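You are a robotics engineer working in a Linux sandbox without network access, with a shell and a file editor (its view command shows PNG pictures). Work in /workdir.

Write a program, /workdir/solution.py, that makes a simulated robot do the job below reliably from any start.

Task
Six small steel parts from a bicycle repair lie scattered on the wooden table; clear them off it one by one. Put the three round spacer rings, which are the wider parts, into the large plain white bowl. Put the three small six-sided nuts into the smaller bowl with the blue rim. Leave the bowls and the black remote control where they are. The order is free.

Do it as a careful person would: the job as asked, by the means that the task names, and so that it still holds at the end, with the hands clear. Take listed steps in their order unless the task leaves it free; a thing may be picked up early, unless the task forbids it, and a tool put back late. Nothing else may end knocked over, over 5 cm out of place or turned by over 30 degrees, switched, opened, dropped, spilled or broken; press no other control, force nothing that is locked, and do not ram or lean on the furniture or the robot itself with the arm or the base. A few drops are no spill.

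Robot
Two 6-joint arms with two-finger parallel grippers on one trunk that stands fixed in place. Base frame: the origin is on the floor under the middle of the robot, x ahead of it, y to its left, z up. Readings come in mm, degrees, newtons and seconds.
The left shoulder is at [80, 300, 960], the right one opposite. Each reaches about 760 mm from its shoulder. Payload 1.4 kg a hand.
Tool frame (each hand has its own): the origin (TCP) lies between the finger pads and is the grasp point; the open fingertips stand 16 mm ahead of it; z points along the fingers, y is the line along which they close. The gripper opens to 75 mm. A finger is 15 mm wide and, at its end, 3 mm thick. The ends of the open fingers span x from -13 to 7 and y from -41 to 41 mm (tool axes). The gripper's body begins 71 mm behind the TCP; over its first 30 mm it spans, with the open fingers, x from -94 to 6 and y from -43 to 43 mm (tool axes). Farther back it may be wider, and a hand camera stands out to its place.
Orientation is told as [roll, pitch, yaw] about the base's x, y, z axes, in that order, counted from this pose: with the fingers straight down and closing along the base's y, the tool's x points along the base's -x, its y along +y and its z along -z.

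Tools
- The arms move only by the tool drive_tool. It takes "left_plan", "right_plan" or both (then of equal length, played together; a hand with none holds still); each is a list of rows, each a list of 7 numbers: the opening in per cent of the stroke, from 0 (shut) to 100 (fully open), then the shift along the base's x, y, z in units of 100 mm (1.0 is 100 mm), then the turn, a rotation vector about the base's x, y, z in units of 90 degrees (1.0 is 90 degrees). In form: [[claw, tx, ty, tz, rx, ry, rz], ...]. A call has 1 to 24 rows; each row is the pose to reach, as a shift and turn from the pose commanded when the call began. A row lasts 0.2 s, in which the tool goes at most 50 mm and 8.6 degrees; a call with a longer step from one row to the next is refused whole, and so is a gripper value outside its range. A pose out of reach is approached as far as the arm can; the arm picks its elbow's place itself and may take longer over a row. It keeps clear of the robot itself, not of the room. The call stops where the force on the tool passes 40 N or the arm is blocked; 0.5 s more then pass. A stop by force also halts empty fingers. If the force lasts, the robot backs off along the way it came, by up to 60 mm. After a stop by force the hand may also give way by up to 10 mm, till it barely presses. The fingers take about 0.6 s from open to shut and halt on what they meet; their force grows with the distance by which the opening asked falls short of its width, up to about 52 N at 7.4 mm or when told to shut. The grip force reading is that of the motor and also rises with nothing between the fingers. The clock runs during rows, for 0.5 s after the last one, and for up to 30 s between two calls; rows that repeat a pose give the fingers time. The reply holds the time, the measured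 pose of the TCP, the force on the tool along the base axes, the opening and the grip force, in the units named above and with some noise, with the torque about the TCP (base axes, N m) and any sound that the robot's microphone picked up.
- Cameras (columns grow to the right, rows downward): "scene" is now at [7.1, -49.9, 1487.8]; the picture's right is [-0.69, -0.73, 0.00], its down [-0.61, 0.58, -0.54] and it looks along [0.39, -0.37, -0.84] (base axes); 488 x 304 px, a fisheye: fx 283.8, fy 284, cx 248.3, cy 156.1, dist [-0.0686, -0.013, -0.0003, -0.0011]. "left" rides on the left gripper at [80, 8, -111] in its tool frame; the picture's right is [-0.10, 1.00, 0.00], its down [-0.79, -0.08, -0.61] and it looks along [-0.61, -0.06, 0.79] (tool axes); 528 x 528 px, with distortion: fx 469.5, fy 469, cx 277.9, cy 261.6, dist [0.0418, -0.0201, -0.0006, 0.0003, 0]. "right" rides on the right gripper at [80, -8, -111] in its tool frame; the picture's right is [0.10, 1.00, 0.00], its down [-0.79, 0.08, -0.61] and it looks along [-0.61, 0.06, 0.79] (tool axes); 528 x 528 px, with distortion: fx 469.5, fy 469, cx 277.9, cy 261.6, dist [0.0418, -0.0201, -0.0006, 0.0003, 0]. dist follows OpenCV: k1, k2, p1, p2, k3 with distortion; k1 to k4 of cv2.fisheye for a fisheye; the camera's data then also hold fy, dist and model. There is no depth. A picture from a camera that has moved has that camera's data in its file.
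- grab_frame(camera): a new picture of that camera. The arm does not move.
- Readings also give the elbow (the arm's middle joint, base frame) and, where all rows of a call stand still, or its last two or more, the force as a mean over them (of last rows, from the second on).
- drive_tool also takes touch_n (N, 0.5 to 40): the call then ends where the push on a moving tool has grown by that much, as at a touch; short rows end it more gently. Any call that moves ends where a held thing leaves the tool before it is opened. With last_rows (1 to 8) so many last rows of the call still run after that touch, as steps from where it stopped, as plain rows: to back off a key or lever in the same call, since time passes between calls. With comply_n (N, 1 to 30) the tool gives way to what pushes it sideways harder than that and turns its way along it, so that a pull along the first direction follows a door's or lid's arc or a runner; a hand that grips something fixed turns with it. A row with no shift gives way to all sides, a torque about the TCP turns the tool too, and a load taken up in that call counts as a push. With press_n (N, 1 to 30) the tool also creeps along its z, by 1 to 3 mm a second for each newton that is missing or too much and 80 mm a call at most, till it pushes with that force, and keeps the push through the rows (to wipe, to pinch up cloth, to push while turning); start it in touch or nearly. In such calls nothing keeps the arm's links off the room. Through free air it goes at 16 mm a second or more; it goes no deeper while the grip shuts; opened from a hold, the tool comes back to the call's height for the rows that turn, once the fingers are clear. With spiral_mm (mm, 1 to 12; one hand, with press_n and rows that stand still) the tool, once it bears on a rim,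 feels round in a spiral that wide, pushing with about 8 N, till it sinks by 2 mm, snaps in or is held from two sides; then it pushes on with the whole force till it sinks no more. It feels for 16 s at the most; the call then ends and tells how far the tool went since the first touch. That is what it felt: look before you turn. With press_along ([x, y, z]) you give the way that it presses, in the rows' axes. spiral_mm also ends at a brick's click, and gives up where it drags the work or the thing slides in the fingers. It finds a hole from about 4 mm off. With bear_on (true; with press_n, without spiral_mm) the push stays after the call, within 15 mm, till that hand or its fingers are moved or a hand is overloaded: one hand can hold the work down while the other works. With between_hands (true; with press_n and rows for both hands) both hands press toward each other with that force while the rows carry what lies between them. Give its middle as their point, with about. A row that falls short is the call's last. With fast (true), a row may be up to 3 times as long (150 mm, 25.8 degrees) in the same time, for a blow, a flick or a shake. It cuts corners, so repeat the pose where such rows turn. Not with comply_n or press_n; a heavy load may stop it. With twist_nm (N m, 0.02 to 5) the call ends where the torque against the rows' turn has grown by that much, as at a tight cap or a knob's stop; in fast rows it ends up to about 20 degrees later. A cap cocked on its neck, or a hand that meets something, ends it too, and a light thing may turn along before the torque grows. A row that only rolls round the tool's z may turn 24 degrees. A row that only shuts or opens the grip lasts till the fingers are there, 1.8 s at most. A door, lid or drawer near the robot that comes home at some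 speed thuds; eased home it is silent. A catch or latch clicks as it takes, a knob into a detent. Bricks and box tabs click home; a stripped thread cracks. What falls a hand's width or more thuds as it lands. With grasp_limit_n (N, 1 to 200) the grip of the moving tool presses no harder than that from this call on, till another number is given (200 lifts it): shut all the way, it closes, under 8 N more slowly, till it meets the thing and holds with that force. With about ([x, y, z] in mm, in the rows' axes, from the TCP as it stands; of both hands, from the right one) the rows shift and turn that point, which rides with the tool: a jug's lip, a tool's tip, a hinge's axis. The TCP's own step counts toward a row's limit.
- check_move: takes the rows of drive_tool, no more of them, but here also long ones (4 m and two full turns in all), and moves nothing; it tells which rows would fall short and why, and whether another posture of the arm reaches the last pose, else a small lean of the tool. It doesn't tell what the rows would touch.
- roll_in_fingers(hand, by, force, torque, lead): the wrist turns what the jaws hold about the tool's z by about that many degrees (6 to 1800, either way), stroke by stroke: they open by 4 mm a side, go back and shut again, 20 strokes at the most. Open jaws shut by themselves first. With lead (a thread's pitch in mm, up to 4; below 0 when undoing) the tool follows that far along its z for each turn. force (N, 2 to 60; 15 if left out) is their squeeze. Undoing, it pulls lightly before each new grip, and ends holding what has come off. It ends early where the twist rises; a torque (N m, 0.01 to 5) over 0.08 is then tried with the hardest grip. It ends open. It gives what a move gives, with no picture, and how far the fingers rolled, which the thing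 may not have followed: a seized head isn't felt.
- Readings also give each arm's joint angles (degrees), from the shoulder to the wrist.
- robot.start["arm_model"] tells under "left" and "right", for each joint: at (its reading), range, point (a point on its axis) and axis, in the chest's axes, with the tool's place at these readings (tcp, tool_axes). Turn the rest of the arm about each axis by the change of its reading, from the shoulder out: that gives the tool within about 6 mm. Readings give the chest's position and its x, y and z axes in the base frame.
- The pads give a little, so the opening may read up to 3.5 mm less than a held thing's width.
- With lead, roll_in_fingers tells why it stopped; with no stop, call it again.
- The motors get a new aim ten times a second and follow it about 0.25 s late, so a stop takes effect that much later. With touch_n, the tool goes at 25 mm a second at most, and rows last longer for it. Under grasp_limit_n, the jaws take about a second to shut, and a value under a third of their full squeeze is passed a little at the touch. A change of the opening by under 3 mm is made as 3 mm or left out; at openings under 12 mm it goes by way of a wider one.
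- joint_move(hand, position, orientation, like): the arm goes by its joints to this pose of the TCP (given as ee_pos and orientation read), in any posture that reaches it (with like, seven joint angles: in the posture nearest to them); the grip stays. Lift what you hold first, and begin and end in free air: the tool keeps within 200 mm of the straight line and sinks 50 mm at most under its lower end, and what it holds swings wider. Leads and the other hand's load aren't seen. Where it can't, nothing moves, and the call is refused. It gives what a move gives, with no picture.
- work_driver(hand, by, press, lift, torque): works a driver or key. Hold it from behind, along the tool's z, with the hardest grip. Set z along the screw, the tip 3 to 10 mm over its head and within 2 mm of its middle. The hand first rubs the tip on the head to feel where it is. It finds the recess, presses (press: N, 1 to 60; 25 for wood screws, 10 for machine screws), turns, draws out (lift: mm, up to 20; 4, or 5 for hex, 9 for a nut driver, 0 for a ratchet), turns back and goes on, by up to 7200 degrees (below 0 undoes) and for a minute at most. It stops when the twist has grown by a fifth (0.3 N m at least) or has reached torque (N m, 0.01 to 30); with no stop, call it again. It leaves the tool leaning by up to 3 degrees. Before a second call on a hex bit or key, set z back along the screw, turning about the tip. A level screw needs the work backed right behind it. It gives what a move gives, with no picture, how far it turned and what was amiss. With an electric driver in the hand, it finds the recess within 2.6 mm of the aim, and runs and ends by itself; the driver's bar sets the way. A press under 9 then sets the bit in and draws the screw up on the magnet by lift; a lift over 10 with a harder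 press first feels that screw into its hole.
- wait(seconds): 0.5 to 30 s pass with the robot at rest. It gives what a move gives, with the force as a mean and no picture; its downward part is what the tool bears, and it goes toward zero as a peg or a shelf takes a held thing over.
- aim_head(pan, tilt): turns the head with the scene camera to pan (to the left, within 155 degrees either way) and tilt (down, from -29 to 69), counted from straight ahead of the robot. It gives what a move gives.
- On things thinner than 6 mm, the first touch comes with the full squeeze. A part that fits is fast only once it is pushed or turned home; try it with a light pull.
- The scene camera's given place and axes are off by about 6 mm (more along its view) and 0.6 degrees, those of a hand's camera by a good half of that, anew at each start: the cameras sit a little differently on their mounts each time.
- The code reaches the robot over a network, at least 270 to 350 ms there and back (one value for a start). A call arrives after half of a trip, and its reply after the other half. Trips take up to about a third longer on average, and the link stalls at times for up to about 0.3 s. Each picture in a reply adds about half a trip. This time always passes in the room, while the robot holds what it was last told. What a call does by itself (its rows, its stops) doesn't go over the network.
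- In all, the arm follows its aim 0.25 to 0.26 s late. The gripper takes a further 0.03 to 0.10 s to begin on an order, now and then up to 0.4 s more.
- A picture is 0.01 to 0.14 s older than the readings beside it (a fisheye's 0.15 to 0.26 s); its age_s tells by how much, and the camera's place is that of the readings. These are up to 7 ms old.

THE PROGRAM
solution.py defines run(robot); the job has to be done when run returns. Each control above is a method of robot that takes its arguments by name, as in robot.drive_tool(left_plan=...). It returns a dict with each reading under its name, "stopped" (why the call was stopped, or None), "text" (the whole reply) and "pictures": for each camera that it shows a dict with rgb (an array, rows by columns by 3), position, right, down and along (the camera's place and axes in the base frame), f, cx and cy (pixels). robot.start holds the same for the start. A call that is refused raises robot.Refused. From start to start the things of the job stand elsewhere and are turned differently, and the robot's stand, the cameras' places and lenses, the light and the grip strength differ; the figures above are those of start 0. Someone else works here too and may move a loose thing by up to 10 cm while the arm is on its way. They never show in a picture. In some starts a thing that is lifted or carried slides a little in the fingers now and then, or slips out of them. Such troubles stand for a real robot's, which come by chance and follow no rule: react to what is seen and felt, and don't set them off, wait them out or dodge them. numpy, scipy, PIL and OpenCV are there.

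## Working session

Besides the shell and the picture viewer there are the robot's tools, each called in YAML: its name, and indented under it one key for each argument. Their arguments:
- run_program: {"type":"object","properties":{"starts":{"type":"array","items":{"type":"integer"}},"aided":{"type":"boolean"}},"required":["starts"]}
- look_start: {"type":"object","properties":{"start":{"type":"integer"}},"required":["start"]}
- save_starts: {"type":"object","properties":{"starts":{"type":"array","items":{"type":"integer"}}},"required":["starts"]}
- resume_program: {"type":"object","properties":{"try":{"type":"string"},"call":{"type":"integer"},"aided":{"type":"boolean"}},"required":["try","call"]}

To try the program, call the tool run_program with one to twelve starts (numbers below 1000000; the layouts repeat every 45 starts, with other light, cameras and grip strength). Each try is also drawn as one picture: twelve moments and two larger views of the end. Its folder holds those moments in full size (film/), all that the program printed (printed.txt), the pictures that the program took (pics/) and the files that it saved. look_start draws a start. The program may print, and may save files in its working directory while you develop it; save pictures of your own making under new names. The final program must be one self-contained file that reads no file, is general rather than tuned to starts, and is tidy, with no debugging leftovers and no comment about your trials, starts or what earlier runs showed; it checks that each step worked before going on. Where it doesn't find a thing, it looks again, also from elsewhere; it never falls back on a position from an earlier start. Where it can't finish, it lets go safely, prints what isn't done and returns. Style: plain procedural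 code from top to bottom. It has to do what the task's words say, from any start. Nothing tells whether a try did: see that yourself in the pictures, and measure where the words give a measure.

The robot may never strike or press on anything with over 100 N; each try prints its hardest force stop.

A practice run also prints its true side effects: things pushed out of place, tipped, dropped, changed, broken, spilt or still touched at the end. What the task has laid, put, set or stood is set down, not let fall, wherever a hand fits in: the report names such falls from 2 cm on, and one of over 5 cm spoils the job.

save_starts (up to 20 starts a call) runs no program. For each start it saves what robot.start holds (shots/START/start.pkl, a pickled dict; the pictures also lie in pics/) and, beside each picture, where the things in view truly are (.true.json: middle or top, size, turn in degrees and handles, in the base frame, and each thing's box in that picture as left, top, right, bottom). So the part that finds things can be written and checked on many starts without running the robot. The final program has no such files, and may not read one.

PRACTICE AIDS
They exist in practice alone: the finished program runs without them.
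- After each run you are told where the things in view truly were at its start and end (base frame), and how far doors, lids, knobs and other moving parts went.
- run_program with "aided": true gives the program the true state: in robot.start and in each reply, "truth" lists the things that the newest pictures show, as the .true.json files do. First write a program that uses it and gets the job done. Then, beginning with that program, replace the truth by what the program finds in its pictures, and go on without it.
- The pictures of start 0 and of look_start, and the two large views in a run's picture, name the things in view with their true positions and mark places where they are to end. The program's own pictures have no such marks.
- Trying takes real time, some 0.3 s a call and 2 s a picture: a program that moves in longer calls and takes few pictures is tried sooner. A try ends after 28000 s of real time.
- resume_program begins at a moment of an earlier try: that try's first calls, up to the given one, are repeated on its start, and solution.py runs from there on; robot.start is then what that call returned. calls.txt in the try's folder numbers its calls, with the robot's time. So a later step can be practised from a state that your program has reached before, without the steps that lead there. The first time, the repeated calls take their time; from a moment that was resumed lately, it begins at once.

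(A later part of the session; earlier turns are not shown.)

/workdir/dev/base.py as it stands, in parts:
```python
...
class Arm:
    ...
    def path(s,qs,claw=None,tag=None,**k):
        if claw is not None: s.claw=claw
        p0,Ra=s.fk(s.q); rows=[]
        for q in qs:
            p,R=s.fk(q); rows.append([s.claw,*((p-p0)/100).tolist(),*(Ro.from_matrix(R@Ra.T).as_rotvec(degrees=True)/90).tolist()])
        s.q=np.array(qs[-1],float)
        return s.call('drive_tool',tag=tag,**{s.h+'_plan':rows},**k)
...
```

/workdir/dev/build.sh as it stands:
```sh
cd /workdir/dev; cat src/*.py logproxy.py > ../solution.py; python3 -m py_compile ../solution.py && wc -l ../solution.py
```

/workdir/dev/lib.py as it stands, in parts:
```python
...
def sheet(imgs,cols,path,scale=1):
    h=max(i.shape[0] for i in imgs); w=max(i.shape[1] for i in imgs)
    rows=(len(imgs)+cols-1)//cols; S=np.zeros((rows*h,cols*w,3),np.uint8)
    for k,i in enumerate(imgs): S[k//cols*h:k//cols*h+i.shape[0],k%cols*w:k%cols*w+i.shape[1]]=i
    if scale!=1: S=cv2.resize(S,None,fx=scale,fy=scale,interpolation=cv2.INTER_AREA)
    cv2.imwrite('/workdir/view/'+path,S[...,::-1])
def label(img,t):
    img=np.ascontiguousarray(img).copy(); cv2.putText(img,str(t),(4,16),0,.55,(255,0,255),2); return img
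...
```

View /workdir/view/end.png

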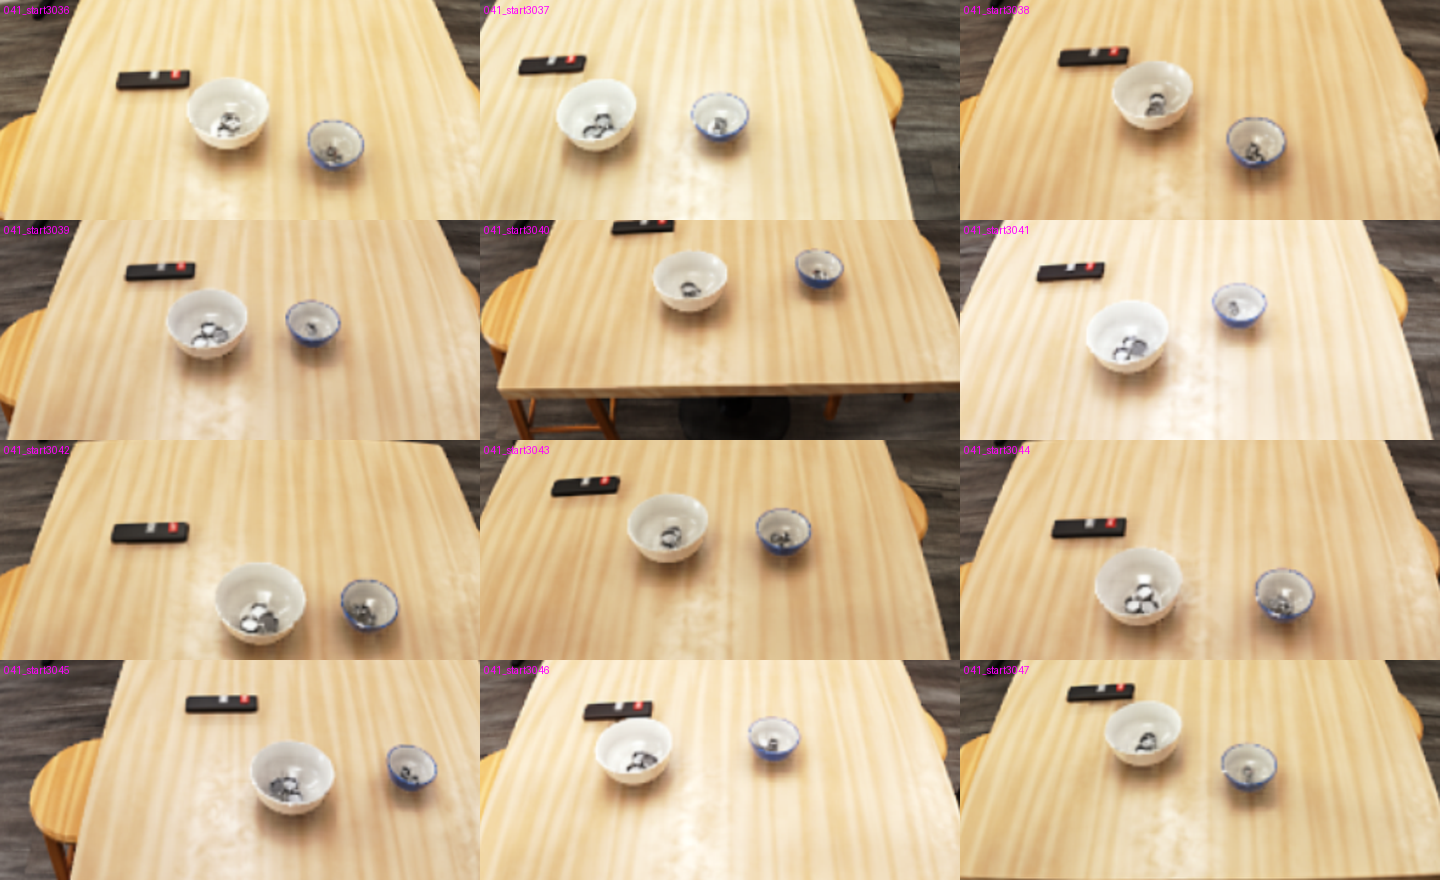

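View /workdir/view/bowls.png

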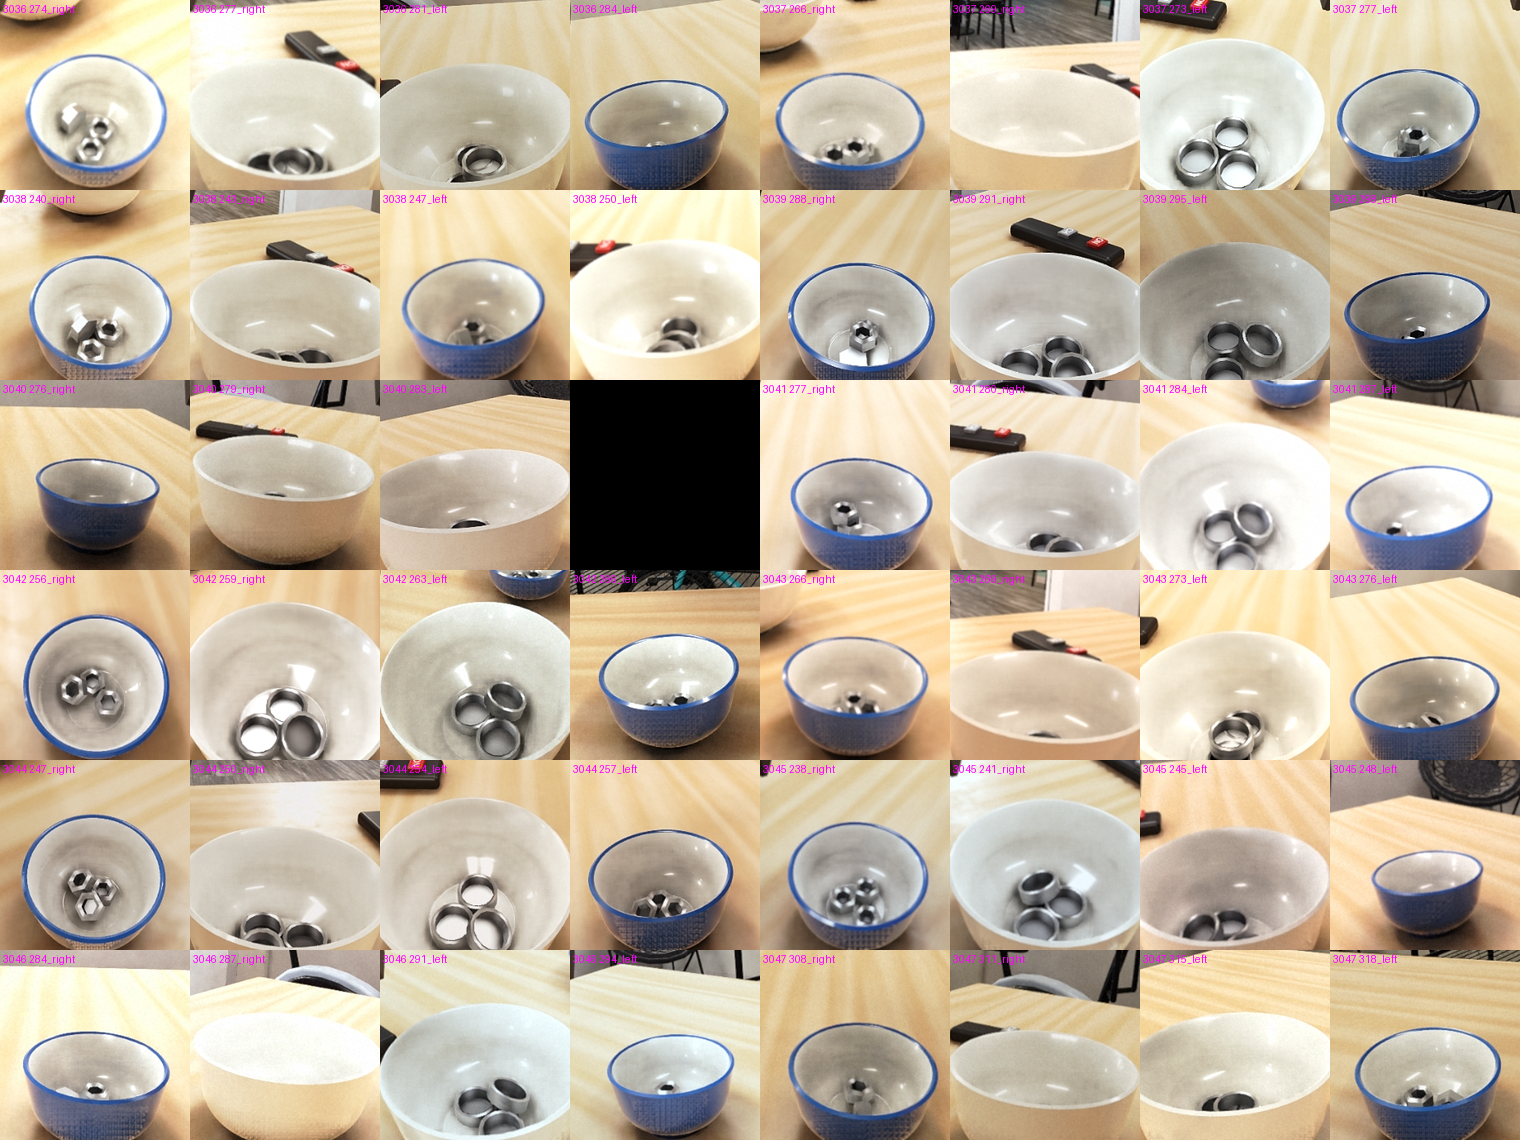

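run_program:
  starts: [3061,3064,3057,3058,3059,3060,3062,3063,3065,3066,3067,3068]

```text
start 3061: the program ran to its end; ended at 415 s after 223 calls; force stops 0; side effects: none; picture: runs/042_start3061/film.png
truly, at the start (base frame, mm): stem spacer middle [498.0, 211.0, 765.0], turned -26.0 degrees; cereal bowl middle [673.0, 3.0, 796.0], turned -74.0 degrees; stem spacer middle [510.0, -80.0, 765.0], turned 74.0 degrees; stem spacer middle [429.0, -181.0, 765.0], turned -81.0 degrees; prep bowl middle [570.0, -233.0, 786.0], turned 0.0 degrees; axle nut middle [485.0, -142.0, 764.0], turned -7.0 degrees
truly, at the end (base frame, mm): stem spacer middle [669.0, -15.0, 772.0], turned -16.0 degrees; cereal bowl middle [673.0, 3.0, 796.0], turned -73.0 degrees; stem spacer middle [670.0, 8.0, 782.0], turned 84.0 degrees; axle nut middle [579.0, -247.0, 776.0], turned 174.0 degrees; prep bowl middle [570.0, -233.0, 786.0], turned 0.0 degrees; axle nut middle [580.0, -231.0, 771.0], turned -19.0 degrees; axle nut middle [558.0, -221.0, 771.0], turned -73.0 degrees
truly, parts that move: remote channel button slides from 0 (shut) to 4 (open) mm: -0 at the start, -0 to -0 on the way, -0 at the end; remote power button slides from 0 (shut) to 4 (open) mm: -0 at the start, -0 to -0 on the way, -0 at the end
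The rings are in the white bowl.
The nuts are in the blue bowl.

start 3064: the program ran to its end; ended at 418 s after 228 calls; force stops 0; side effects: none; picture: runs/042_start3064/film.png
truly, at the start (base frame, mm): stem spacer middle [445.0, 349.0, 765.0], turned 153.0 degrees; cereal bowl middle [601.0, 224.0, 796.0], turned 158.0 degrees; stem spacer middle [441.0, 224.0, 765.0], turned 177.0 degrees; stem spacer middle [450.0, 135.0, 765.0], turned -136.0 degrees; prep bowl middle [609.0, 38.0, 786.0], turned -107.0 degrees; axle nut middle [473.0, -38.0, 764.0], turned 66.0 degrees; axle nut middle [608.0, -103.0, 764.0], turned 101.0 degrees
truly, at the end (base frame, mm): stem spacer middle [588.0, 239.0, 772.0], turned 126.0 degrees; cereal bowl middle [601.0, 224.0, 796.0], turned 158.0 degrees; stem spacer middle [620.0, 222.0, 772.0], turned 175.0 degrees; stem spacer middle [592.0, 207.0, 772.0], turned -144.0 degrees; axle nut middle [607.0, 37.0, 779.0], turned -57.0 degrees; prep bowl middle [609.0, 38.0, 786.0], turned -107.0 degrees; axle nut middle [623.0, 30.0, 771.0], turned 63.0 degrees; axle nut middle [602.0, 44.0, 771.0], turned 116.0 degrees
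truly, parts that move: remote channel button slides from 0 (shut) to 4 (open) mm: -0 at the start, -0 to -0 on the way, -0 at the end; remote power button slides from 0 (shut) to 4 (open) mm: -0 at the start, -0 to -0 on the way, -0 at the end
The rings are in the white bowl.
The nuts are in the blue bowl.

start 3057: the program ran to its end; ended at 662 s after 387 calls; force stops 0; side effects: none; picture: runs/042_start3057/film.png
truly, at the start (base frame, mm): stem spacer middle [457.0, 347.0, 765.0], turned 149.0 degrees; cereal bowl middle [545.0, 116.0, 796.0], turned -88.0 degrees; stem spacer middle [393.0, 177.0, 765.0], turned 152.0 degrees; stem spacer middle [428.0, 91.0, 765.0], turned 152.0 degrees; axle nut middle [448.0, -78.0, 764.0], turned -89.0 degrees; prep bowl middle [585.0, -54.0, 786.0], turned 178.0 degrees; axle nut middle [384.0, -100.0, 764.0], turned -78.0 degrees; axle nut middle [471.0, 0.0, 764.0], turned 146.0 degrees
truly, at the end (base frame, mm): stem spacer middle [531.0, 129.0, 777.0], turned 116.0 degrees; cereal bowl middle [545.0, 116.0, 796.0], turned -88.0 degrees; stem spacer middle [559.0, 115.0, 772.0], turned 159.0 degrees; stem spacer middle [443.0, 160.0, 765.0], turned 149.0 degrees; axle nut middle [584.0, -38.0, 771.0], turned -98.0 degrees; prep bowl middle [585.0, -54.0, 786.0], turned 178.0 degrees; axle nut middle [596.0, -54.0, 771.0], turned -95.0 degrees; axle nut middle [576.0, -59.0, 775.0], turned 101.0 degrees
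truly, parts that move: remote channel button slides from 0 (shut) to 4 (open) mm: -0 at the start, -0 to -0 on the way, -0 at the end; remote power button slides from 0 (shut) to 4 (open) mm: -0 at the start, -0 to -0 on the way, -0 at the end
Not done: of the rings, 1 still lie on the table and 0 could not be found.
The nuts are in the blue bowl.

start 3058: the program ran to its end; ended at 434 s after 235 calls; force stops 0; side effects: none; picture: runs/042_start3058/film.png
truly, at the start (base frame, mm): stem spacer middle [471.0, 242.0, 765.0], turned 101.0 degrees; cereal bowl middle [619.0, 36.0, 796.0], turned -172.0 degrees; stem spacer middle [328.0, -11.0, 765.0], turned 141.0 degrees; stem spacer middle [403.0, -83.0, 765.0], turned 154.0 degrees; axle nut middle [439.0, -248.0, 764.0], turned 5.0 degrees; prep bowl middle [525.0, -175.0, 786.0], turned 91.0 degrees; axle nut middle [308.0, -143.0, 764.0], turned 74.0 degrees; axle nut middle [337.0, -265.0, 764.0], turned 92.0 degrees
truly, at the end (base frame, mm): stem spacer middle [623.0, 11.0, 780.0], turned 77.0 degrees; cereal bowl middle [619.0, 36.0, 796.0], turned -172.0 degrees; axle nut middle [519.0, -184.0, 771.0], turned -7.0 degrees; prep bowl middle [525.0, -175.0, 786.0], turned 91.0 degrees; axle nut middle [536.0, -173.0, 771.0], turned 48.0 degrees
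truly, parts that move: remote channel button slides from 0 (shut) to 4 (open) mm: -0 at the start, -0 to -0 on the way, -0 at the end; remote power button slides from 0 (shut) to 4 (open) mm: -0 at the start, -0 to -0 on the way, -0 at the end
The rings are in the white bowl.
The nuts are in the blue bowl.

start 3059: the program ran to its end; ended at 577 s after 314 calls; force stops 0; side effects: none; picture: runs/042_start3059/film.png
truly, at the start (base frame, mm): stem spacer middle [516.0, 498.0, 765.0], turned 95.0 degrees; cereal bowl middle [661.0, 330.0, 796.0], turned 102.0 degrees; stem spacer middle [352.0, 382.0, 765.0], turned 67.0 degrees; stem spacer middle [373.0, 158.0, 765.0], turned 25.0 degrees; prep bowl middle [624.0, 95.0, 786.0], turned 14.0 degrees; axle nut middle [452.0, -160.0, 764.0], turned 62.0 degrees
truly, at the end (base frame, mm): stem spacer middle [661.0, 310.0, 777.0], turned 57.0 degrees; cereal bowl middle [661.0, 330.0, 796.0], turned 102.0 degrees; stem spacer middle [681.0, 330.0, 772.0], turned 65.0 degrees; stem spacer middle [658.0, 352.0, 772.0], turned 65.0 degrees; prep bowl middle [624.0, 95.0, 786.0], turned 14.0 degrees
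truly, parts that move: remote channel button slides from 0 (shut) to 4 (open) mm: -0 at the start, -0 to -0 on the way, -0 at the end; remote power button slides from 0 (shut) to 4 (open) mm: -0 at the start, -0 to -0 on the way, -0 at the end
The rings are in the white bowl.
The nuts are in the blue bowl.

start 3060: the program ran to its end; ended at 420 s after 216 calls; force stops 0; side effects: none; picture: runs/042_start3060/film.png
truly, at the start (base frame, mm): stem spacer middle [458.0, 4.0, 765.0], turned 144.0 degrees; cereal bowl middle [608.0, -57.0, 796.0], turned -115.0 degrees; stem spacer middle [411.0, -120.0, 765.0], turned 38.0 degrees; stem spacer middle [574.0, -218.0, 765.0], turned -35.0 degrees; axle nut middle [520.0, -226.0, 764.0], turned -85.0 degrees; prep bowl middle [718.0, -260.0, 786.0], turned 22.0 degrees; axle nut middle [581.0, -307.0, 764.0], turned -122.0 degrees; axle nut middle [485.0, -394.0, 764.0], turned 137.0 degrees
truly, at the end (base frame, mm): cereal bowl middle [608.0, -57.0, 796.0], turned -115.0 degrees; stem spacer middle [627.0, -57.0, 772.0], turned 13.0 degrees; stem spacer middle [598.0, -73.0, 772.0], turned -7.0 degrees; prep bowl middle [719.0, -261.0, 786.0], turned 21.0 degrees; axle nut middle [741.0, -261.0, 787.0], turned -87.0 degrees
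truly, parts that move: remote channel button slides from 0 (shut) to 4 (open) mm: -0 at the start, -0 to -0 on the way, -0 at the end; remote power button slides from 0 (shut) to 4 (open) mm: -0 at the start, -0 to -0 on the way, -0 at the end
The rings are in the white bowl.
The nuts are in the blue bowl.

start 3062: the program ran to its end; ended at 441 s after 239 calls; force stops 0; side effects: none; picture: runs/042_start3062/film.png
truly, at the start (base frame, mm): stem spacer middle [470.0, 382.0, 765.0], turned -123.0 degrees; cereal bowl middle [582.0, 203.0, 796.0], turned -57.0 degrees; stem spacer middle [365.0, 322.0, 765.0], turned -137.0 degrees; stem spacer middle [388.0, 139.0, 765.0], turned 120.0 degrees; axle nut middle [553.0, -78.0, 764.0], turned -98.0 degrees; prep bowl middle [583.0, 19.0, 786.0], turned -93.0 degrees; axle nut middle [445.0, -1.0, 764.0], turned -155.0 degrees; axle nut middle [541.0, -187.0, 764.0], turned 65.0 degrees
truly, at the end (base frame, mm): stem spacer middle [569.0, 188.0, 777.0], turned -151.0 degrees; cereal bowl middle [582.0, 203.0, 796.0], turned -57.0 degrees; stem spacer middle [600.0, 201.0, 772.0], turned -157.0 degrees; stem spacer middle [565.0, 216.0, 772.0], turned 136.0 degrees; axle nut middle [576.0, 14.0, 775.0], turned -129.0 degrees; prep bowl middle [583.0, 19.0, 786.0], turned -93.0 degrees; axle nut middle [594.0, 20.0, 771.0], turned -116.0 degrees; axle nut middle [579.0, 35.0, 771.0], turned 51.0 degrees
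truly, parts that move: remote power button slides from 0 (shut) to 4 (open) mm: -0 at the start, -0 to -0 on the way, -0 at the end; remote channel button slides from 0 (shut) to 4 (open) mm: -0 at the start, -0 to -0 on the way, -0 at the end
The rings are in the white bowl.
The nuts are in the blue bowl.

start 3063: the program ran to its end; ended at 428 s after 219 calls; force stops 0; side effects: axle nut was let fall 3 cm into its place; picture: runs/042_start3063/film.png
truly, at the start (base frame, mm): stem spacer middle [565.0, 102.0, 765.0], turned 127.0 degrees; cereal bowl middle [695.0, 36.0, 796.0], turned -88.0 degrees; stem spacer middle [495.0, -48.0, 765.0], turned 144.0 degrees; stem spacer middle [509.0, -105.0, 765.0], turned 95.0 degrees; axle nut middle [695.0, -360.0, 764.0], turned 15.0 degrees; prep bowl middle [809.0, -145.0, 786.0], turned -139.0 degrees; axle nut middle [632.0, -203.0, 764.0], turned 144.0 degrees; axle nut middle [504.0, -292.0, 764.0], turned 115.0 degrees
truly, at the end (base frame, mm): stem spacer middle [714.0, 20.0, 782.0], turned 124.0 degrees; cereal bowl middle [694.0, 35.0, 796.0], turned -88.0 degrees; prep bowl middle [807.0, -146.0, 786.0], turned -143.0 degrees
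truly, parts that move: remote power button slides from 0 (shut) to 4 (open) mm: -0 at the start, -0 to -0 on the way, -0 at the end; remote channel button slides from 0 (shut) to 4 (open) mm: -0 at the start, -0 to -0 on the way, -0 at the end
The rings are in the white bowl.
The nuts are in the blue bowl.

start 3065: the program ran to its end; ended at 420 s after 219 calls; force stops 0; side effects: stem spacer was let fall 4 cm into its place; stem spacer was let fall 3 cm into its place; stem spacer was let fall 3 cm into its place; picture: runs/042_start3065/film.png
truly, at the start (base frame, mm): stem spacer middle [652.0, 143.0, 765.0], turned -151.0 degrees; cereal bowl middle [705.0, -43.0, 796.0], turned -52.0 degrees; stem spacer middle [555.0, -114.0, 765.0], turned 40.0 degrees; stem spacer middle [476.0, -65.0, 765.0], turned -128.0 degrees; axle nut middle [558.0, -372.0, 764.0], turned -86.0 degrees; prep bowl middle [673.0, -273.0, 786.0], turned 24.0 degrees; axle nut middle [494.0, -282.0, 764.0], turned -138.0 degrees; axle nut middle [535.0, -266.0, 764.0], turned 30.0 degrees
truly, at the end (base frame, mm): stem spacer middle [714.0, -61.0, 772.0], turned -147.0 degrees; cereal bowl middle [703.0, -43.0, 796.0], turned -55.0 degrees; stem spacer middle [720.0, -30.0, 772.0], turned -28.0 degrees; prep bowl middle [673.0, -273.0, 786.0], turned 24.0 degrees
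truly, parts that move: remote channel button slides from 0 (shut) to 4 (open) mm: -0 at the start, -0 to -0 on the way, -0 at the end; remote power button slides from 0 (shut) to 4 (open) mm: -0 at the start, -0 to -0 on the way, -0 at the end
The rings are in the white bowl.
The nuts are in the blue bowl.

start 3066: the program ran to its end; ended at 408 s after 216 calls; force stops 0; side effects: none; picture: runs/042_start3066/film.png
truly, at the start (base frame, mm): stem spacer middle [558.0, 172.0, 765.0], turned -71.0 degrees; cereal bowl middle [498.0, -36.0, 796.0], turned -77.0 degrees; stem spacer middle [343.0, 77.0, 765.0], turned 8.0 degrees; stem spacer middle [308.0, -76.0, 765.0], turned 9.0 degrees; axle nut middle [321.0, -155.0, 764.0], turned 120.0 degrees; prep bowl middle [515.0, -201.0, 786.0], turned 2.0 degrees; axle nut middle [370.0, -158.0, 764.0], turned 139.0 degrees; axle nut middle [429.0, -302.0, 764.0], turned -30.0 degrees
truly, at the end (base frame, mm): stem spacer middle [485.0, -52.0, 777.0], turned -94.0 degrees; cereal bowl middle [498.0, -36.0, 796.0], turned -77.0 degrees; stem spacer middle [482.0, -23.0, 772.0], turned -33.0 degrees; stem spacer middle [516.0, -35.0, 772.0], turned -4.0 degrees; axle nut middle [525.0, -199.0, 771.0], turned 113.0 degrees; prep bowl middle [515.0, -201.0, 786.0], turned 2.0 degrees; axle nut middle [522.0, -184.0, 776.0], turned 109.0 degrees; axle nut middle [508.0, -211.0, 771.0], turned -13.0 degrees
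truly, parts that move: remote power button slides from 0 (shut) to 4 (open) mm: -0 at the start, -0 to -0 on the way, -0 at the end; remote channel button slides from 0 (shut) to 4 (open) mm: -0 at the start, -0 to -0 on the way, -0 at the end
The rings are in the white bowl.
The nuts are in the blue bowl.

start 3067: the program ran to its end; ended at 492 s after 269 calls; force stops 0; side effects: none; picture: runs/042_start3067/film.png
truly, at the start (base frame, mm): stem spacer middle [580.0, 170.0, 765.0], turned -38.0 degrees; cereal bowl middle [653.0, -77.0, 796.0], turned 172.0 degrees; stem spacer middle [483.0, -107.0, 765.0], turned -59.0 degrees; stem spacer middle [506.0, -166.0, 765.0], turned -124.0 degrees; axle nut middle [651.0, -346.0, 764.0], turned 31.0 degrees; prep bowl middle [614.0, -237.0, 786.0], turned 99.0 degrees; axle nut middle [459.0, -158.0, 764.0], turned -88.0 degrees; axle nut middle [470.0, -381.0, 764.0], turned 99.0 degrees
truly, at the end (base frame, mm): stem spacer middle [637.0, -78.0, 780.0], turned -18.0 degrees; cereal bowl middle [652.0, -77.0, 796.0], turned 174.0 degrees; stem spacer middle [673.0, -73.0, 772.0], turned -59.0 degrees; stem spacer middle [650.0, -55.0, 777.0], turned -123.0 degrees; axle nut middle [611.0, -223.0, 771.0], turned 37.0 degrees; prep bowl middle [614.0, -237.0, 786.0], turned 99.0 degrees; axle nut middle [622.0, -244.0, 779.0], turned -79.0 degrees
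truly, parts that move: remote power button slides from 0 (shut) to 4 (open) mm: -0 at the start, -0 to -0 on the way, -0 at the end; remote channel button slides from 0 (shut) to 4 (open) mm: -0 at the start, -0 to -0 on the way, -0 at the end
The rings are in the white bowl.
The nuts are in the blue bowl.

start 3068: the program ran to its end; ended at 440 s after 235 calls; force stops 0; side effects: none; picture: runs/042_start3068/film.png
truly, at the start (base frame, mm): stem spacer middle [350.0, 254.0, 765.0], turned 55.0 degrees; cereal bowl middle [442.0, -66.0, 796.0], turned 97.0 degrees; stem spacer middle [260.0, 33.0, 765.0], turned -139.0 degrees; stem spacer middle [248.0, -108.0, 765.0], turned 73.0 degrees; axle nut middle [499.0, -232.0, 764.0], turned 177.0 degrees; prep bowl middle [386.0, -249.0, 786.0], turned 76.0 degrees; axle nut middle [329.0, -138.0, 764.0], turned -33.0 degrees; axle nut middle [240.0, -361.0, 764.0], turned 140.0 degrees
truly, at the end (base frame, mm): stem spacer middle [429.0, -81.0, 777.0], turned 21.0 degrees; cereal bowl middle [442.0, -66.0, 796.0], turned 97.0 degrees; stem spacer middle [429.0, -46.0, 778.0], turned -92.0 degrees; stem spacer middle [451.0, -61.0, 772.0], turned 83.0 degrees; axle nut middle [380.0, -259.0, 771.0], turned 163.0 degrees; prep bowl middle [386.0, -249.0, 786.0], turned 76.0 degrees; axle nut middle [390.0, -231.0, 776.0], turned -38.0 degrees; axle nut middle [397.0, -246.0, 771.0], turned -109.0 degrees
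truly, parts that move: remote channel button slides from 0 (shut) to 4 (open) mm: -0 at the start, -0 to -0 on the way, -0 at the end; remote power button slides from 0 (shut) to 4 (open) mm: -0 at the start, -0 to -0 on the way, -0 at the end
The rings are in the white bowl.
The nuts are in the blue bowl.
```

```bash
cd /workdir/dev; cat t_pics.py; ls ../runs/042_start3057/pics | wc -l; cut -c1-60 ../runs/042_start3057/calls.txt | awk '{printf "%s:%s ", $1, substr($4,1,1)} END{print ""}'; ls ../runs/042_start3057/pics/*.png | xargs -n1 basename | tr '\n' ' '
```

```text
"""t_pics.py RUN LOGRUN: replays the perception on the saved pictures of a run without a log."""
from lib import *
import lib
lib.rest=lambda w,a: None
def pics(run):
    for f in sorted(glob.glob('/workdir/runs/%s/pics/*.png'%run),key=lambda f:int(os.path.basename(f).split('_')[0])):
        n,c=os.path.basename(f)[:-4].split('_'); p=json.load(open(f[:-3]+'json')); p['rgb']=cv2.imread(f)[...,::-1]
        yield int(n),c,p
def replay(run,st,show=True):
    arms=[make_arm(st,i,s) for i,s in enumerate(('right','left'))]
    w=Record(robot=Record(),arms=arms,things=[],sightings=[],delivered=[]); V={}
    for n,c,p in pics(run):
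        if n==0: continue
        if c=='scene':
            v=make_view(p); g=map_table(w,v)
            if show: print(n,'overview',[x.astype(int).tolist() for x in odd_spots(v,g)])
            continue
        arm=arms[c=='left']; v=make_view(p); axes=v.axes@arm.camera_axes.T; place=v.place-axes@arm.camera_place
        arm.joints=solve_joints(arm,place,axes,READY+heading_to(arm,place[:2])*arm.axis[0,2]*np.eye(6)[0],NO_ERRORS,arm.limits)[0]
        arm.width=74.6 if place[2]>TABLE+135 else 10; arm.opening=75
        w.robot.grab_frame=lambda camera:{'pictures':{c:p}}
        k=len(w.things); was=[t for t in w.things if t.present]; view=look(w,arm); V[n]=(view,p,arm.errors,[Record(**vars(t)) for t in w.things])
        line='%d %s z%.0f %s'%(n,c[0],place[2],[t.kind[0]+str(t.index) for t in w.things if t.seen_in is view])
        extra=' '.join(['NEW %s%d %s'%(t.kind[0],t.index,t.place.round()) for t in w.things[k:]]+['GONE %s%d'%(t.kind[0],t.index) for t in was if not t.present])
        if show and (extra or len(sys.argv)>3): print(line,extra)
    return w,V
if __name__=='__main__':
    (n,st,L),=logs(sys.argv[2]); w,V=replay(sys.argv[1],st); pickle.dump(V,open('/tmp/V_%s.pkl'%sys.argv[1],'wb'))
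178
1:a 2:j 3:j 4:w 5:g 6:j 7:w 8:g 9:j 10:w 11:g 12:j 13:w 14:g 15:j 16:j 17:w 18:g 19:j 20:w 21:g 22:j 23:w 24:g 25:j 26:w 27:g 28:j 29:w 30:g 31:j 32:w 33:g 34:j 35:j 36:w 37:g 38:j 39:w 40:g 41:j 42:j 43:w 44:g 45:j 46:j 47:w 48:g 49:d 50:w 51:g 52:d 53:w 54:g 55:d 56:d 57:w 58:g 59:d 60:d 61:d 62:w 63:g 64:d 65:d 66:w 67:g 68:d 69:d 70:w 71:d 72:w 73:d 74:d 75:d 76:j 77:w 78:g 79:d 80:w 81:g 82:d 83:w 84:g 85:d 86:d 87:w 88:g 89:d 90:d 91:w 92:g 93:d 94:d 95:w 96:d 97:w 98:d 99:d 100:d 101:j 102:w 103:g 104:d 105:w 106:g 107:d 108:w 109:g 110:d 111:d 112:w 113:g 114:d 115:d 116:w 117:g 118:d 119:d 120:w 121:d 122:w 123:d 124:d 125:d 126:j 127:j 128:w 129:g 130:d 131:w 132:g 133:d 134:w 135:g 136:d 137:d 138:d 139:d 140:w 141:g 142:d 143:d 144:w 145:g 146:d 147:d 148:w 149:d 150:w 151:d 152:d 153:d 154:j 155:w 156:g 157:d 158:w 159:g 160:d 161:w 162:g 163:d 164:a 165:d 166:j 167:w 168:g 169:j 170:w 171:g 172:j 173:w 174:g 175:j 176:j 177:w 178:g 179:j 180:w 181:g 182:j 183:j 184:w 185:g 186:j 187:w 188:g 189:j 190:w 191:g 192:d 193:w 194:g 195:d 196:w 197:g 198:d 199:d 200:d 201:d 202:w 203:g 204:d 205:d 206:d 207:d 208:d 209:w 210:g 211:d 212:d 213:d 214:d 215:d 216:w 217:g 218:d 219:d 220:d 221:w 222:g 223:d 224:d 225:d 226:a 227:d 228:j 229:w 230:g 231:j 232:w 233:g 234:j 235:w 236:g 237:j 238:j 239:w 240:g 241:j 242:w 243:g 244:j 245:w 246:g 247:d 248:w 249:g 250:d 251:w 252:g 253:d 254:d 255:d 256:d 257:w 258:g 259:d 260:d 261:w 262:g 263:d 264:d 265:w 266:d 267:w 268:d 269:d 270:d 271:j 272:w 273:g 274:d 275:w 276:g 277:d 278:w 279:g 280:d 281:d 282:d 283:d 284:w 285:g 286:d 287:d 288:d 289:d 290:d 291:w 292:g 293:d 294:d 295:d 296:d 297:d 298:w 299:g 300:d 301:d 302:d 303:d 304:d 305:w 306:g 307:d 308:d 309:d 310:a 311:d 312:j 313:w 314:g 315:j 316:w 317:g 318:j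 319:j 320:w 321:g 322:j 323:w 324:g 325:j 326:j 327:w 328:g 329:j 330:w 331:g 332:j 333:w 334:g 335:d 336:w 337:g 338:d 339:w 340:g 341:d 342:d 343:d 344:d 345:w 346:g 347:d 348:d 349:d 350:d 351:d 352:w 353:g 354:d 355:d 356:d 357:w 358:g 359:d 360:d 361:d 362:d 363:d 364:w 365:g 366:d 367:d 368:d 369:a 370:d 371:j 372:w 373:g 374:j 375:w 376:g 377:j 378:w 379:g 380:j 381:j 382:w 383:g 384:j 385:w 386:g 387:j 
000_left.png 000_right.png 000_scene.png 006_scene.png 009_right.png 013_right.png 017_right.png 022_left.png 025_left.png 029_left.png 033_left.png 036_left.png 040_left.png 045_right.png 049_right.png 054_left.png 059_right.png 063_right.png 067_right.png 072_right.png 078_right.png 084_right.png 098_right.png 102_right.png 105_right.png 110_right.png 115_right.png 128_right.png 132_right.png 135_right.png 140_right.png 145_right.png 159_left.png 162_left.png 165_left.png 172_left.png 177_left.png 190_left.png 193_left.png 196_left.png 203_scene.png 206_left.png 209_left.png 213_right.png 217_right.png 221_left.png 224_left.png 228_left.png 231_left.png 234_left.png 241_left.png 248_left.png 256_left.png 261_left.png 270_scene.png 273_right.png 276_right.png 280_left.png 283_left.png 287_left.png 290_left.png 293_left.png 299_left.png 304_left.png 316_left.png 319_left.png 322_left.png 329_left.png 336_left.png 343_left.png 351_left.png 359_scene.png 362_left.png 366_right.png 369_right.png 373_left.png 376_left.png 380_left.png 383_left.png 386_left.png 392_left.png 400_left.png 405_left.png 412_left.png 421_scene.png 424_right.png 427_right.png 431_left.png 434_left.png 
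```

View /workdir/runs/042_start3057/film.png

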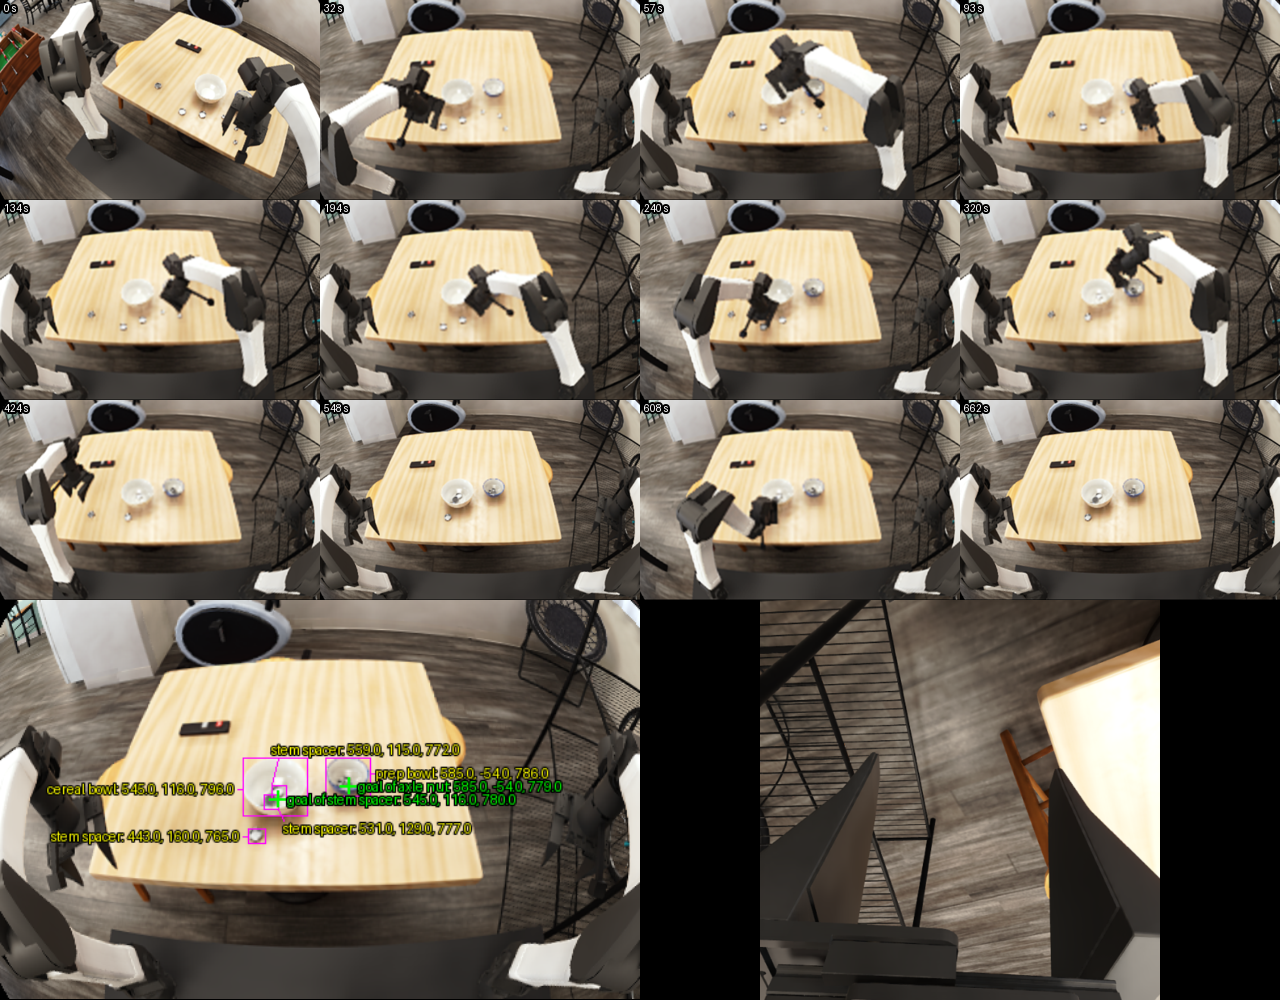

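```bash
cd /workdir/dev; export OMP_NUM_THREADS=1 OPENBLAS_NUM_THREADS=1; cat > /tmp/v.py <<'E'
import sys; sys.path.insert(0,'/workdir/dev')
from lib import *
d='/workdir/runs/042_start3057/pics/'
ims=[]
for n in (228,231,234,241,248,256,261,319,322,329,336,343,351,386,392,400,405,412):
    p=json.load(open(d+'%03d_left.json'%n)); print(n,np.array(p['position']),np.array(p['along'])*100)
    ims.append(label(cv2.imread(d+'%03d_left.png'%n)[...,::-1][:400,40:500],n))
sheet(ims,6,'show.png',0.6)
E
python3 /tmp/v.py; cat ../runs/042_start3057/pics/241_left.json; ls ../runs/042_start3057; sed -n 195,226p ../runs/042_start3057/calls.txt
```

```text
228 [ 337.5  151.5 1034.6] [ 64.5   2.5 -76.4]
231 [320.7 208.3 877.9] [ 88.3 -40.3 -24. ]
234 [320.4 208.2 837.1] [ 88.3 -40.3 -24.2]
241 [320.3 207.7 820.2] [ 88.  -41.2 -23.6]
248 [320.8 208.5 820.1] [ 88.  -41.  -23.8]
256 [320.3 208.7 819.8] [ 88.2 -40.8 -23.6]
261 [321.5 209.  819.1] [ 88.  -41.4 -23.1]
319 [352.5 262.8 854.4] [ 64.4 -76.2  -6.7]
322 [353.2 262.5 812.8] [ 64.4 -76.2  -6.7]
329 [353.4 263.5 795.8] [ 64.4 -76.3  -5.7]
336 [352.9 262.6 794.9] [ 64.5 -76.3  -5.1]
343 [353.3 262.5 795. ] [ 64.4 -76.3  -5.1]
351 [352.1 262.  796.1] [ 64.4 -76.3  -5.7]
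386 [298.9 162.8 803.1] [99.6 -9.   1.1]
392 [299.7 161.8 785.3] [99.7 -7.9  2.5]
400 [298.5 161.3 784.5] [99.6 -8.5  2.6]
405 [299.5 161.3 785.3] [99.6 -8.4  2.2]
412 [299.3 161.5 784.7] [99.6 -8.5  2.5]
{"position": [320.3, 207.7, 820.2], "right": [0.4399, 0.8945, 0.0804], "down": [0.1781, -0.1746, 0.9684], "along": [0.8802, -0.4116, -0.2362], "f": 469.5, "cx": 277.9, "cy": 261.6, "fy": 469.0, "dist": [0.0418, -0.0201, -0.0006, 0.0003, 0], "model": "radial", "age_s": 0.113}calls.txt
film
film.png
pics
printed.txt
solution.py
195 347.6 s drive_tool
196 349.2 s wait
197 349.4 s grab_frame
198 351.8 s drive_tool
199 353.4 s drive_tool
200 355.0 s drive_tool
201 356.6 s drive_tool
202 358.2 s wait
203 358.5 s grab_frame
204 361.5 s drive_tool
205 363.3 s drive_tool
206 364.9 s drive_tool
207 366.6 s drive_tool
208 368.2 s drive_tool
209 369.8 s wait
210 370.1 s grab_frame
211 373.1 s drive_tool
212 374.9 s drive_tool
213 376.6 s drive_tool
214 378.3 s drive_tool
215 379.9 s drive_tool
216 381.5 s wait
217 381.8 s grab_frame
218 383.9 s drive_tool
219 385.5 s drive_tool
220 387.1 s drive_tool
221 388.7 s wait
222 389.0 s grab_frame
223 392.2 s drive_tool
224 394.0 s drive_tool
225 395.9 s drive_tool
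226 397.2 s aim_head
```

View /workdir/view/show.png

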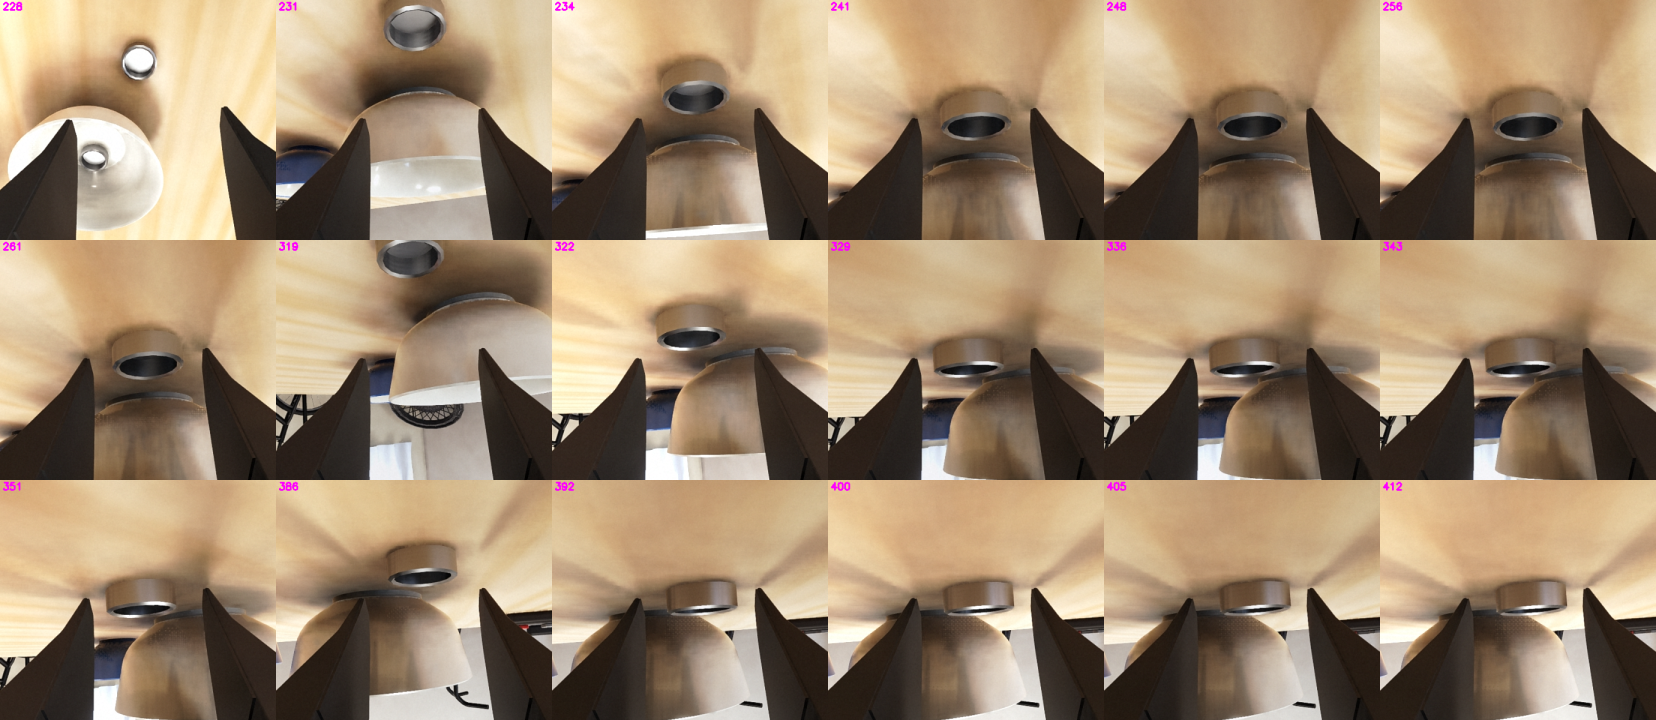

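```bash
cd /workdir; cp solution.py dev/final_040.py; sh dev/build.sh; cat dev/logproxy.py
```

```text
1247 ../solution.py


# ================= DEV ONLY =================
import pickle, time, traceback
NOTES = []
PROXY = []
def note(*a):
    NOTES.append('%4d ' % len(PROXY[0].log) + ' '.join(('%.1f' % x if isinstance(x, float) else str(x)) for x in a))
def R2(axes):
    return 'head %.0f tilt %.0f' % (bearing(axes[:, 1]) - 90, np.degrees(np.arccos(min(1, -axes[2, 2]))))
class Proxy:
    def __init__(s, robot):
        s.r = robot; s.start = robot.start; s.Refused = robot.Refused; s.log = []; s.last = robot.start; s.world = None
    def __getattr__(s, name):
        def call(**k):
            if len(s.log) > 1100: raise RuntimeError('too many calls')
            try:
                r = getattr(s.r, name)(**k)
            except s.r.Refused as e:
                note('REFUSED', name, str(e)[:300]); s.log.append(dict(name=name, k=k, refused=str(e))); raise
            if 'clock' in r: s.last = r
            s.log.append(dict(name=name, k=k, r=r, last={a: b for a, b in s.last.items() if a not in ('pictures', 'truth', 'text', 'arm_model')}))
            if r.get('stopped'): note('STOPPED', name, r['stopped'])
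            return r
        return call
_look = look
def look(world, arm):
    n = len(world.things); was = [t for t in world.things if t.present]
    view = _look(world, arm)
    PROXY[0].log[-1]['state'] = dict(errors=arm.errors, things=[(t.kind, t.index, t.place, t.present, t.seen_in is view) for t in world.things], command=arm.command, joints=view.joints)
    note('look', arm.side, 'seen', [t.kind[0] + str(t.index) for t in world.things if t.seen_in is view],
         *['NEW %s%d %s' % (t.kind[0], t.index, t.place) for t in world.things[n:]],
         *['GONE %s%d' % (t.kind[0], t.index) for t in was if not t.present])
    return view
_run = run
def run(robot):
    np.set_printoptions(precision=1, suppress=True, linewidth=200, legacy='1.25')
    p = Proxy(robot); PROXY.append(p); PROXY[0] = p; NOTES.clear(); t = time.process_time()
    try: _run(p)
    except Exception: print(traceback.format_exc())
    finally:
        note('cpu', time.process_time() - t)
        pickle.dump((robot.start, p.log), open('log.pkl', 'wb')); open('notes.txt', 'w').write('\n'.join(NOTES) + '\n')

def PEEK(arm, kind):
    p = PROXY[0]
    if 'truth' not in p.start or true_pose(arm, arm.joints)[0][2] < TABLE + 28: return ''
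    tr = p.r.grab_frame(camera=arm.side).get('truth', [])
    place, axes = true_pose(arm, arm.joints); pad = place + axes @ PAD
    c = [np.array(t['centre']) for t in tr if t['name'] in ('stem spacer', 'axle nut')]
    return 'pad %s true %s' % (pad, min(c, key=lambda c: length(c - pad))) if c else ''

_pick = pick
def pick(world, arm, part):
    g = _pick(world, arm, part)
    note('pick', arm.side, part.kind, part.index, part.place, 'OK' if g else 'FAILED', 'present', part.present, 'width', arm.width, 'elbow', arm.joints[2],
         *(['cost', g.cost, 'open', g.opening, R2(g.axes)] if g else []))
    return g
_set_down = set_down
def set_down(world, arm, kind, release):
    r = _set_down(world, arm, kind, release)
    note('release', 'OK' if r else 'FAILED', release.over_table, R2(release.axes), release.place)
    return r
_bring = bring
def bring(world, arm, part, grasp):
    r = _bring(world, arm, part, grasp)
    if not r: note('BRING FAILED', part.kind, 'width', arm.width, true_pose(arm, arm.joints)[0])
    return r
_sweep = sweep
def sweep(world):
    note('SWEEP'); _sweep(world)
_overview = overview
def overview(world):
    s = _overview(world); note('overview', [x.tolist() for x in s]); return s
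_choose_arm = choose_arm
def choose_arm(world, part):
    a = _choose_arm(world, part)
    if a is None: note('NO ARM', part.kind, part.index, part.place)
    return a
```

run_program:
  starts: [3057]
  aided: true

```text
start 3057: the program ran to its end; ended at 481 s after 263 calls; force stops 0; side effects: none; picture: runs/043_start3057/film.png
truly, at the start (base frame, mm): stem spacer middle [457.0, 347.0, 765.0], turned 149.0 degrees; cereal bowl middle [545.0, 116.0, 796.0], turned -88.0 degrees; stem spacer middle [393.0, 177.0, 765.0], turned 152.0 degrees; stem spacer middle [428.0, 91.0, 765.0], turned 152.0 degrees; axle nut middle [448.0, -78.0, 764.0], turned -89.0 degrees; prep bowl middle [585.0, -54.0, 786.0], turned 178.0 degrees; axle nut middle [384.0, -100.0, 764.0], turned -78.0 degrees; axle nut middle [471.0, 0.0, 764.0], turned 146.0 degrees
truly, at the end (base frame, mm): stem spacer middle [534.0, 101.0, 772.0], turned 107.0 degrees; cereal bowl middle [545.0, 116.0, 796.0], turned -88.0 degrees; stem spacer middle [563.0, 113.0, 772.0], turned 159.0 degrees; stem spacer middle [530.0, 132.0, 772.0], turned 105.0 degrees; axle nut middle [581.0, -44.0, 771.0], turned -82.0 degrees; prep bowl middle [585.0, -54.0, 786.0], turned 178.0 degrees; axle nut middle [602.0, -57.0, 771.0], turned -107.0 degrees; axle nut middle [577.0, -60.0, 775.0], turned 102.0 degrees
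truly, parts that move: remote channel button slides from 0 (shut) to 4 (open) mm: -0 at the start, -0 to -0 on the way, -0 at the end; remote power button slides from 0 (shut) to 4 (open) mm: -0 at the start, -0 to -0 on the way, -0 at the end
The rings are in the white bowl.
The nuts are in the blue bowl.
```

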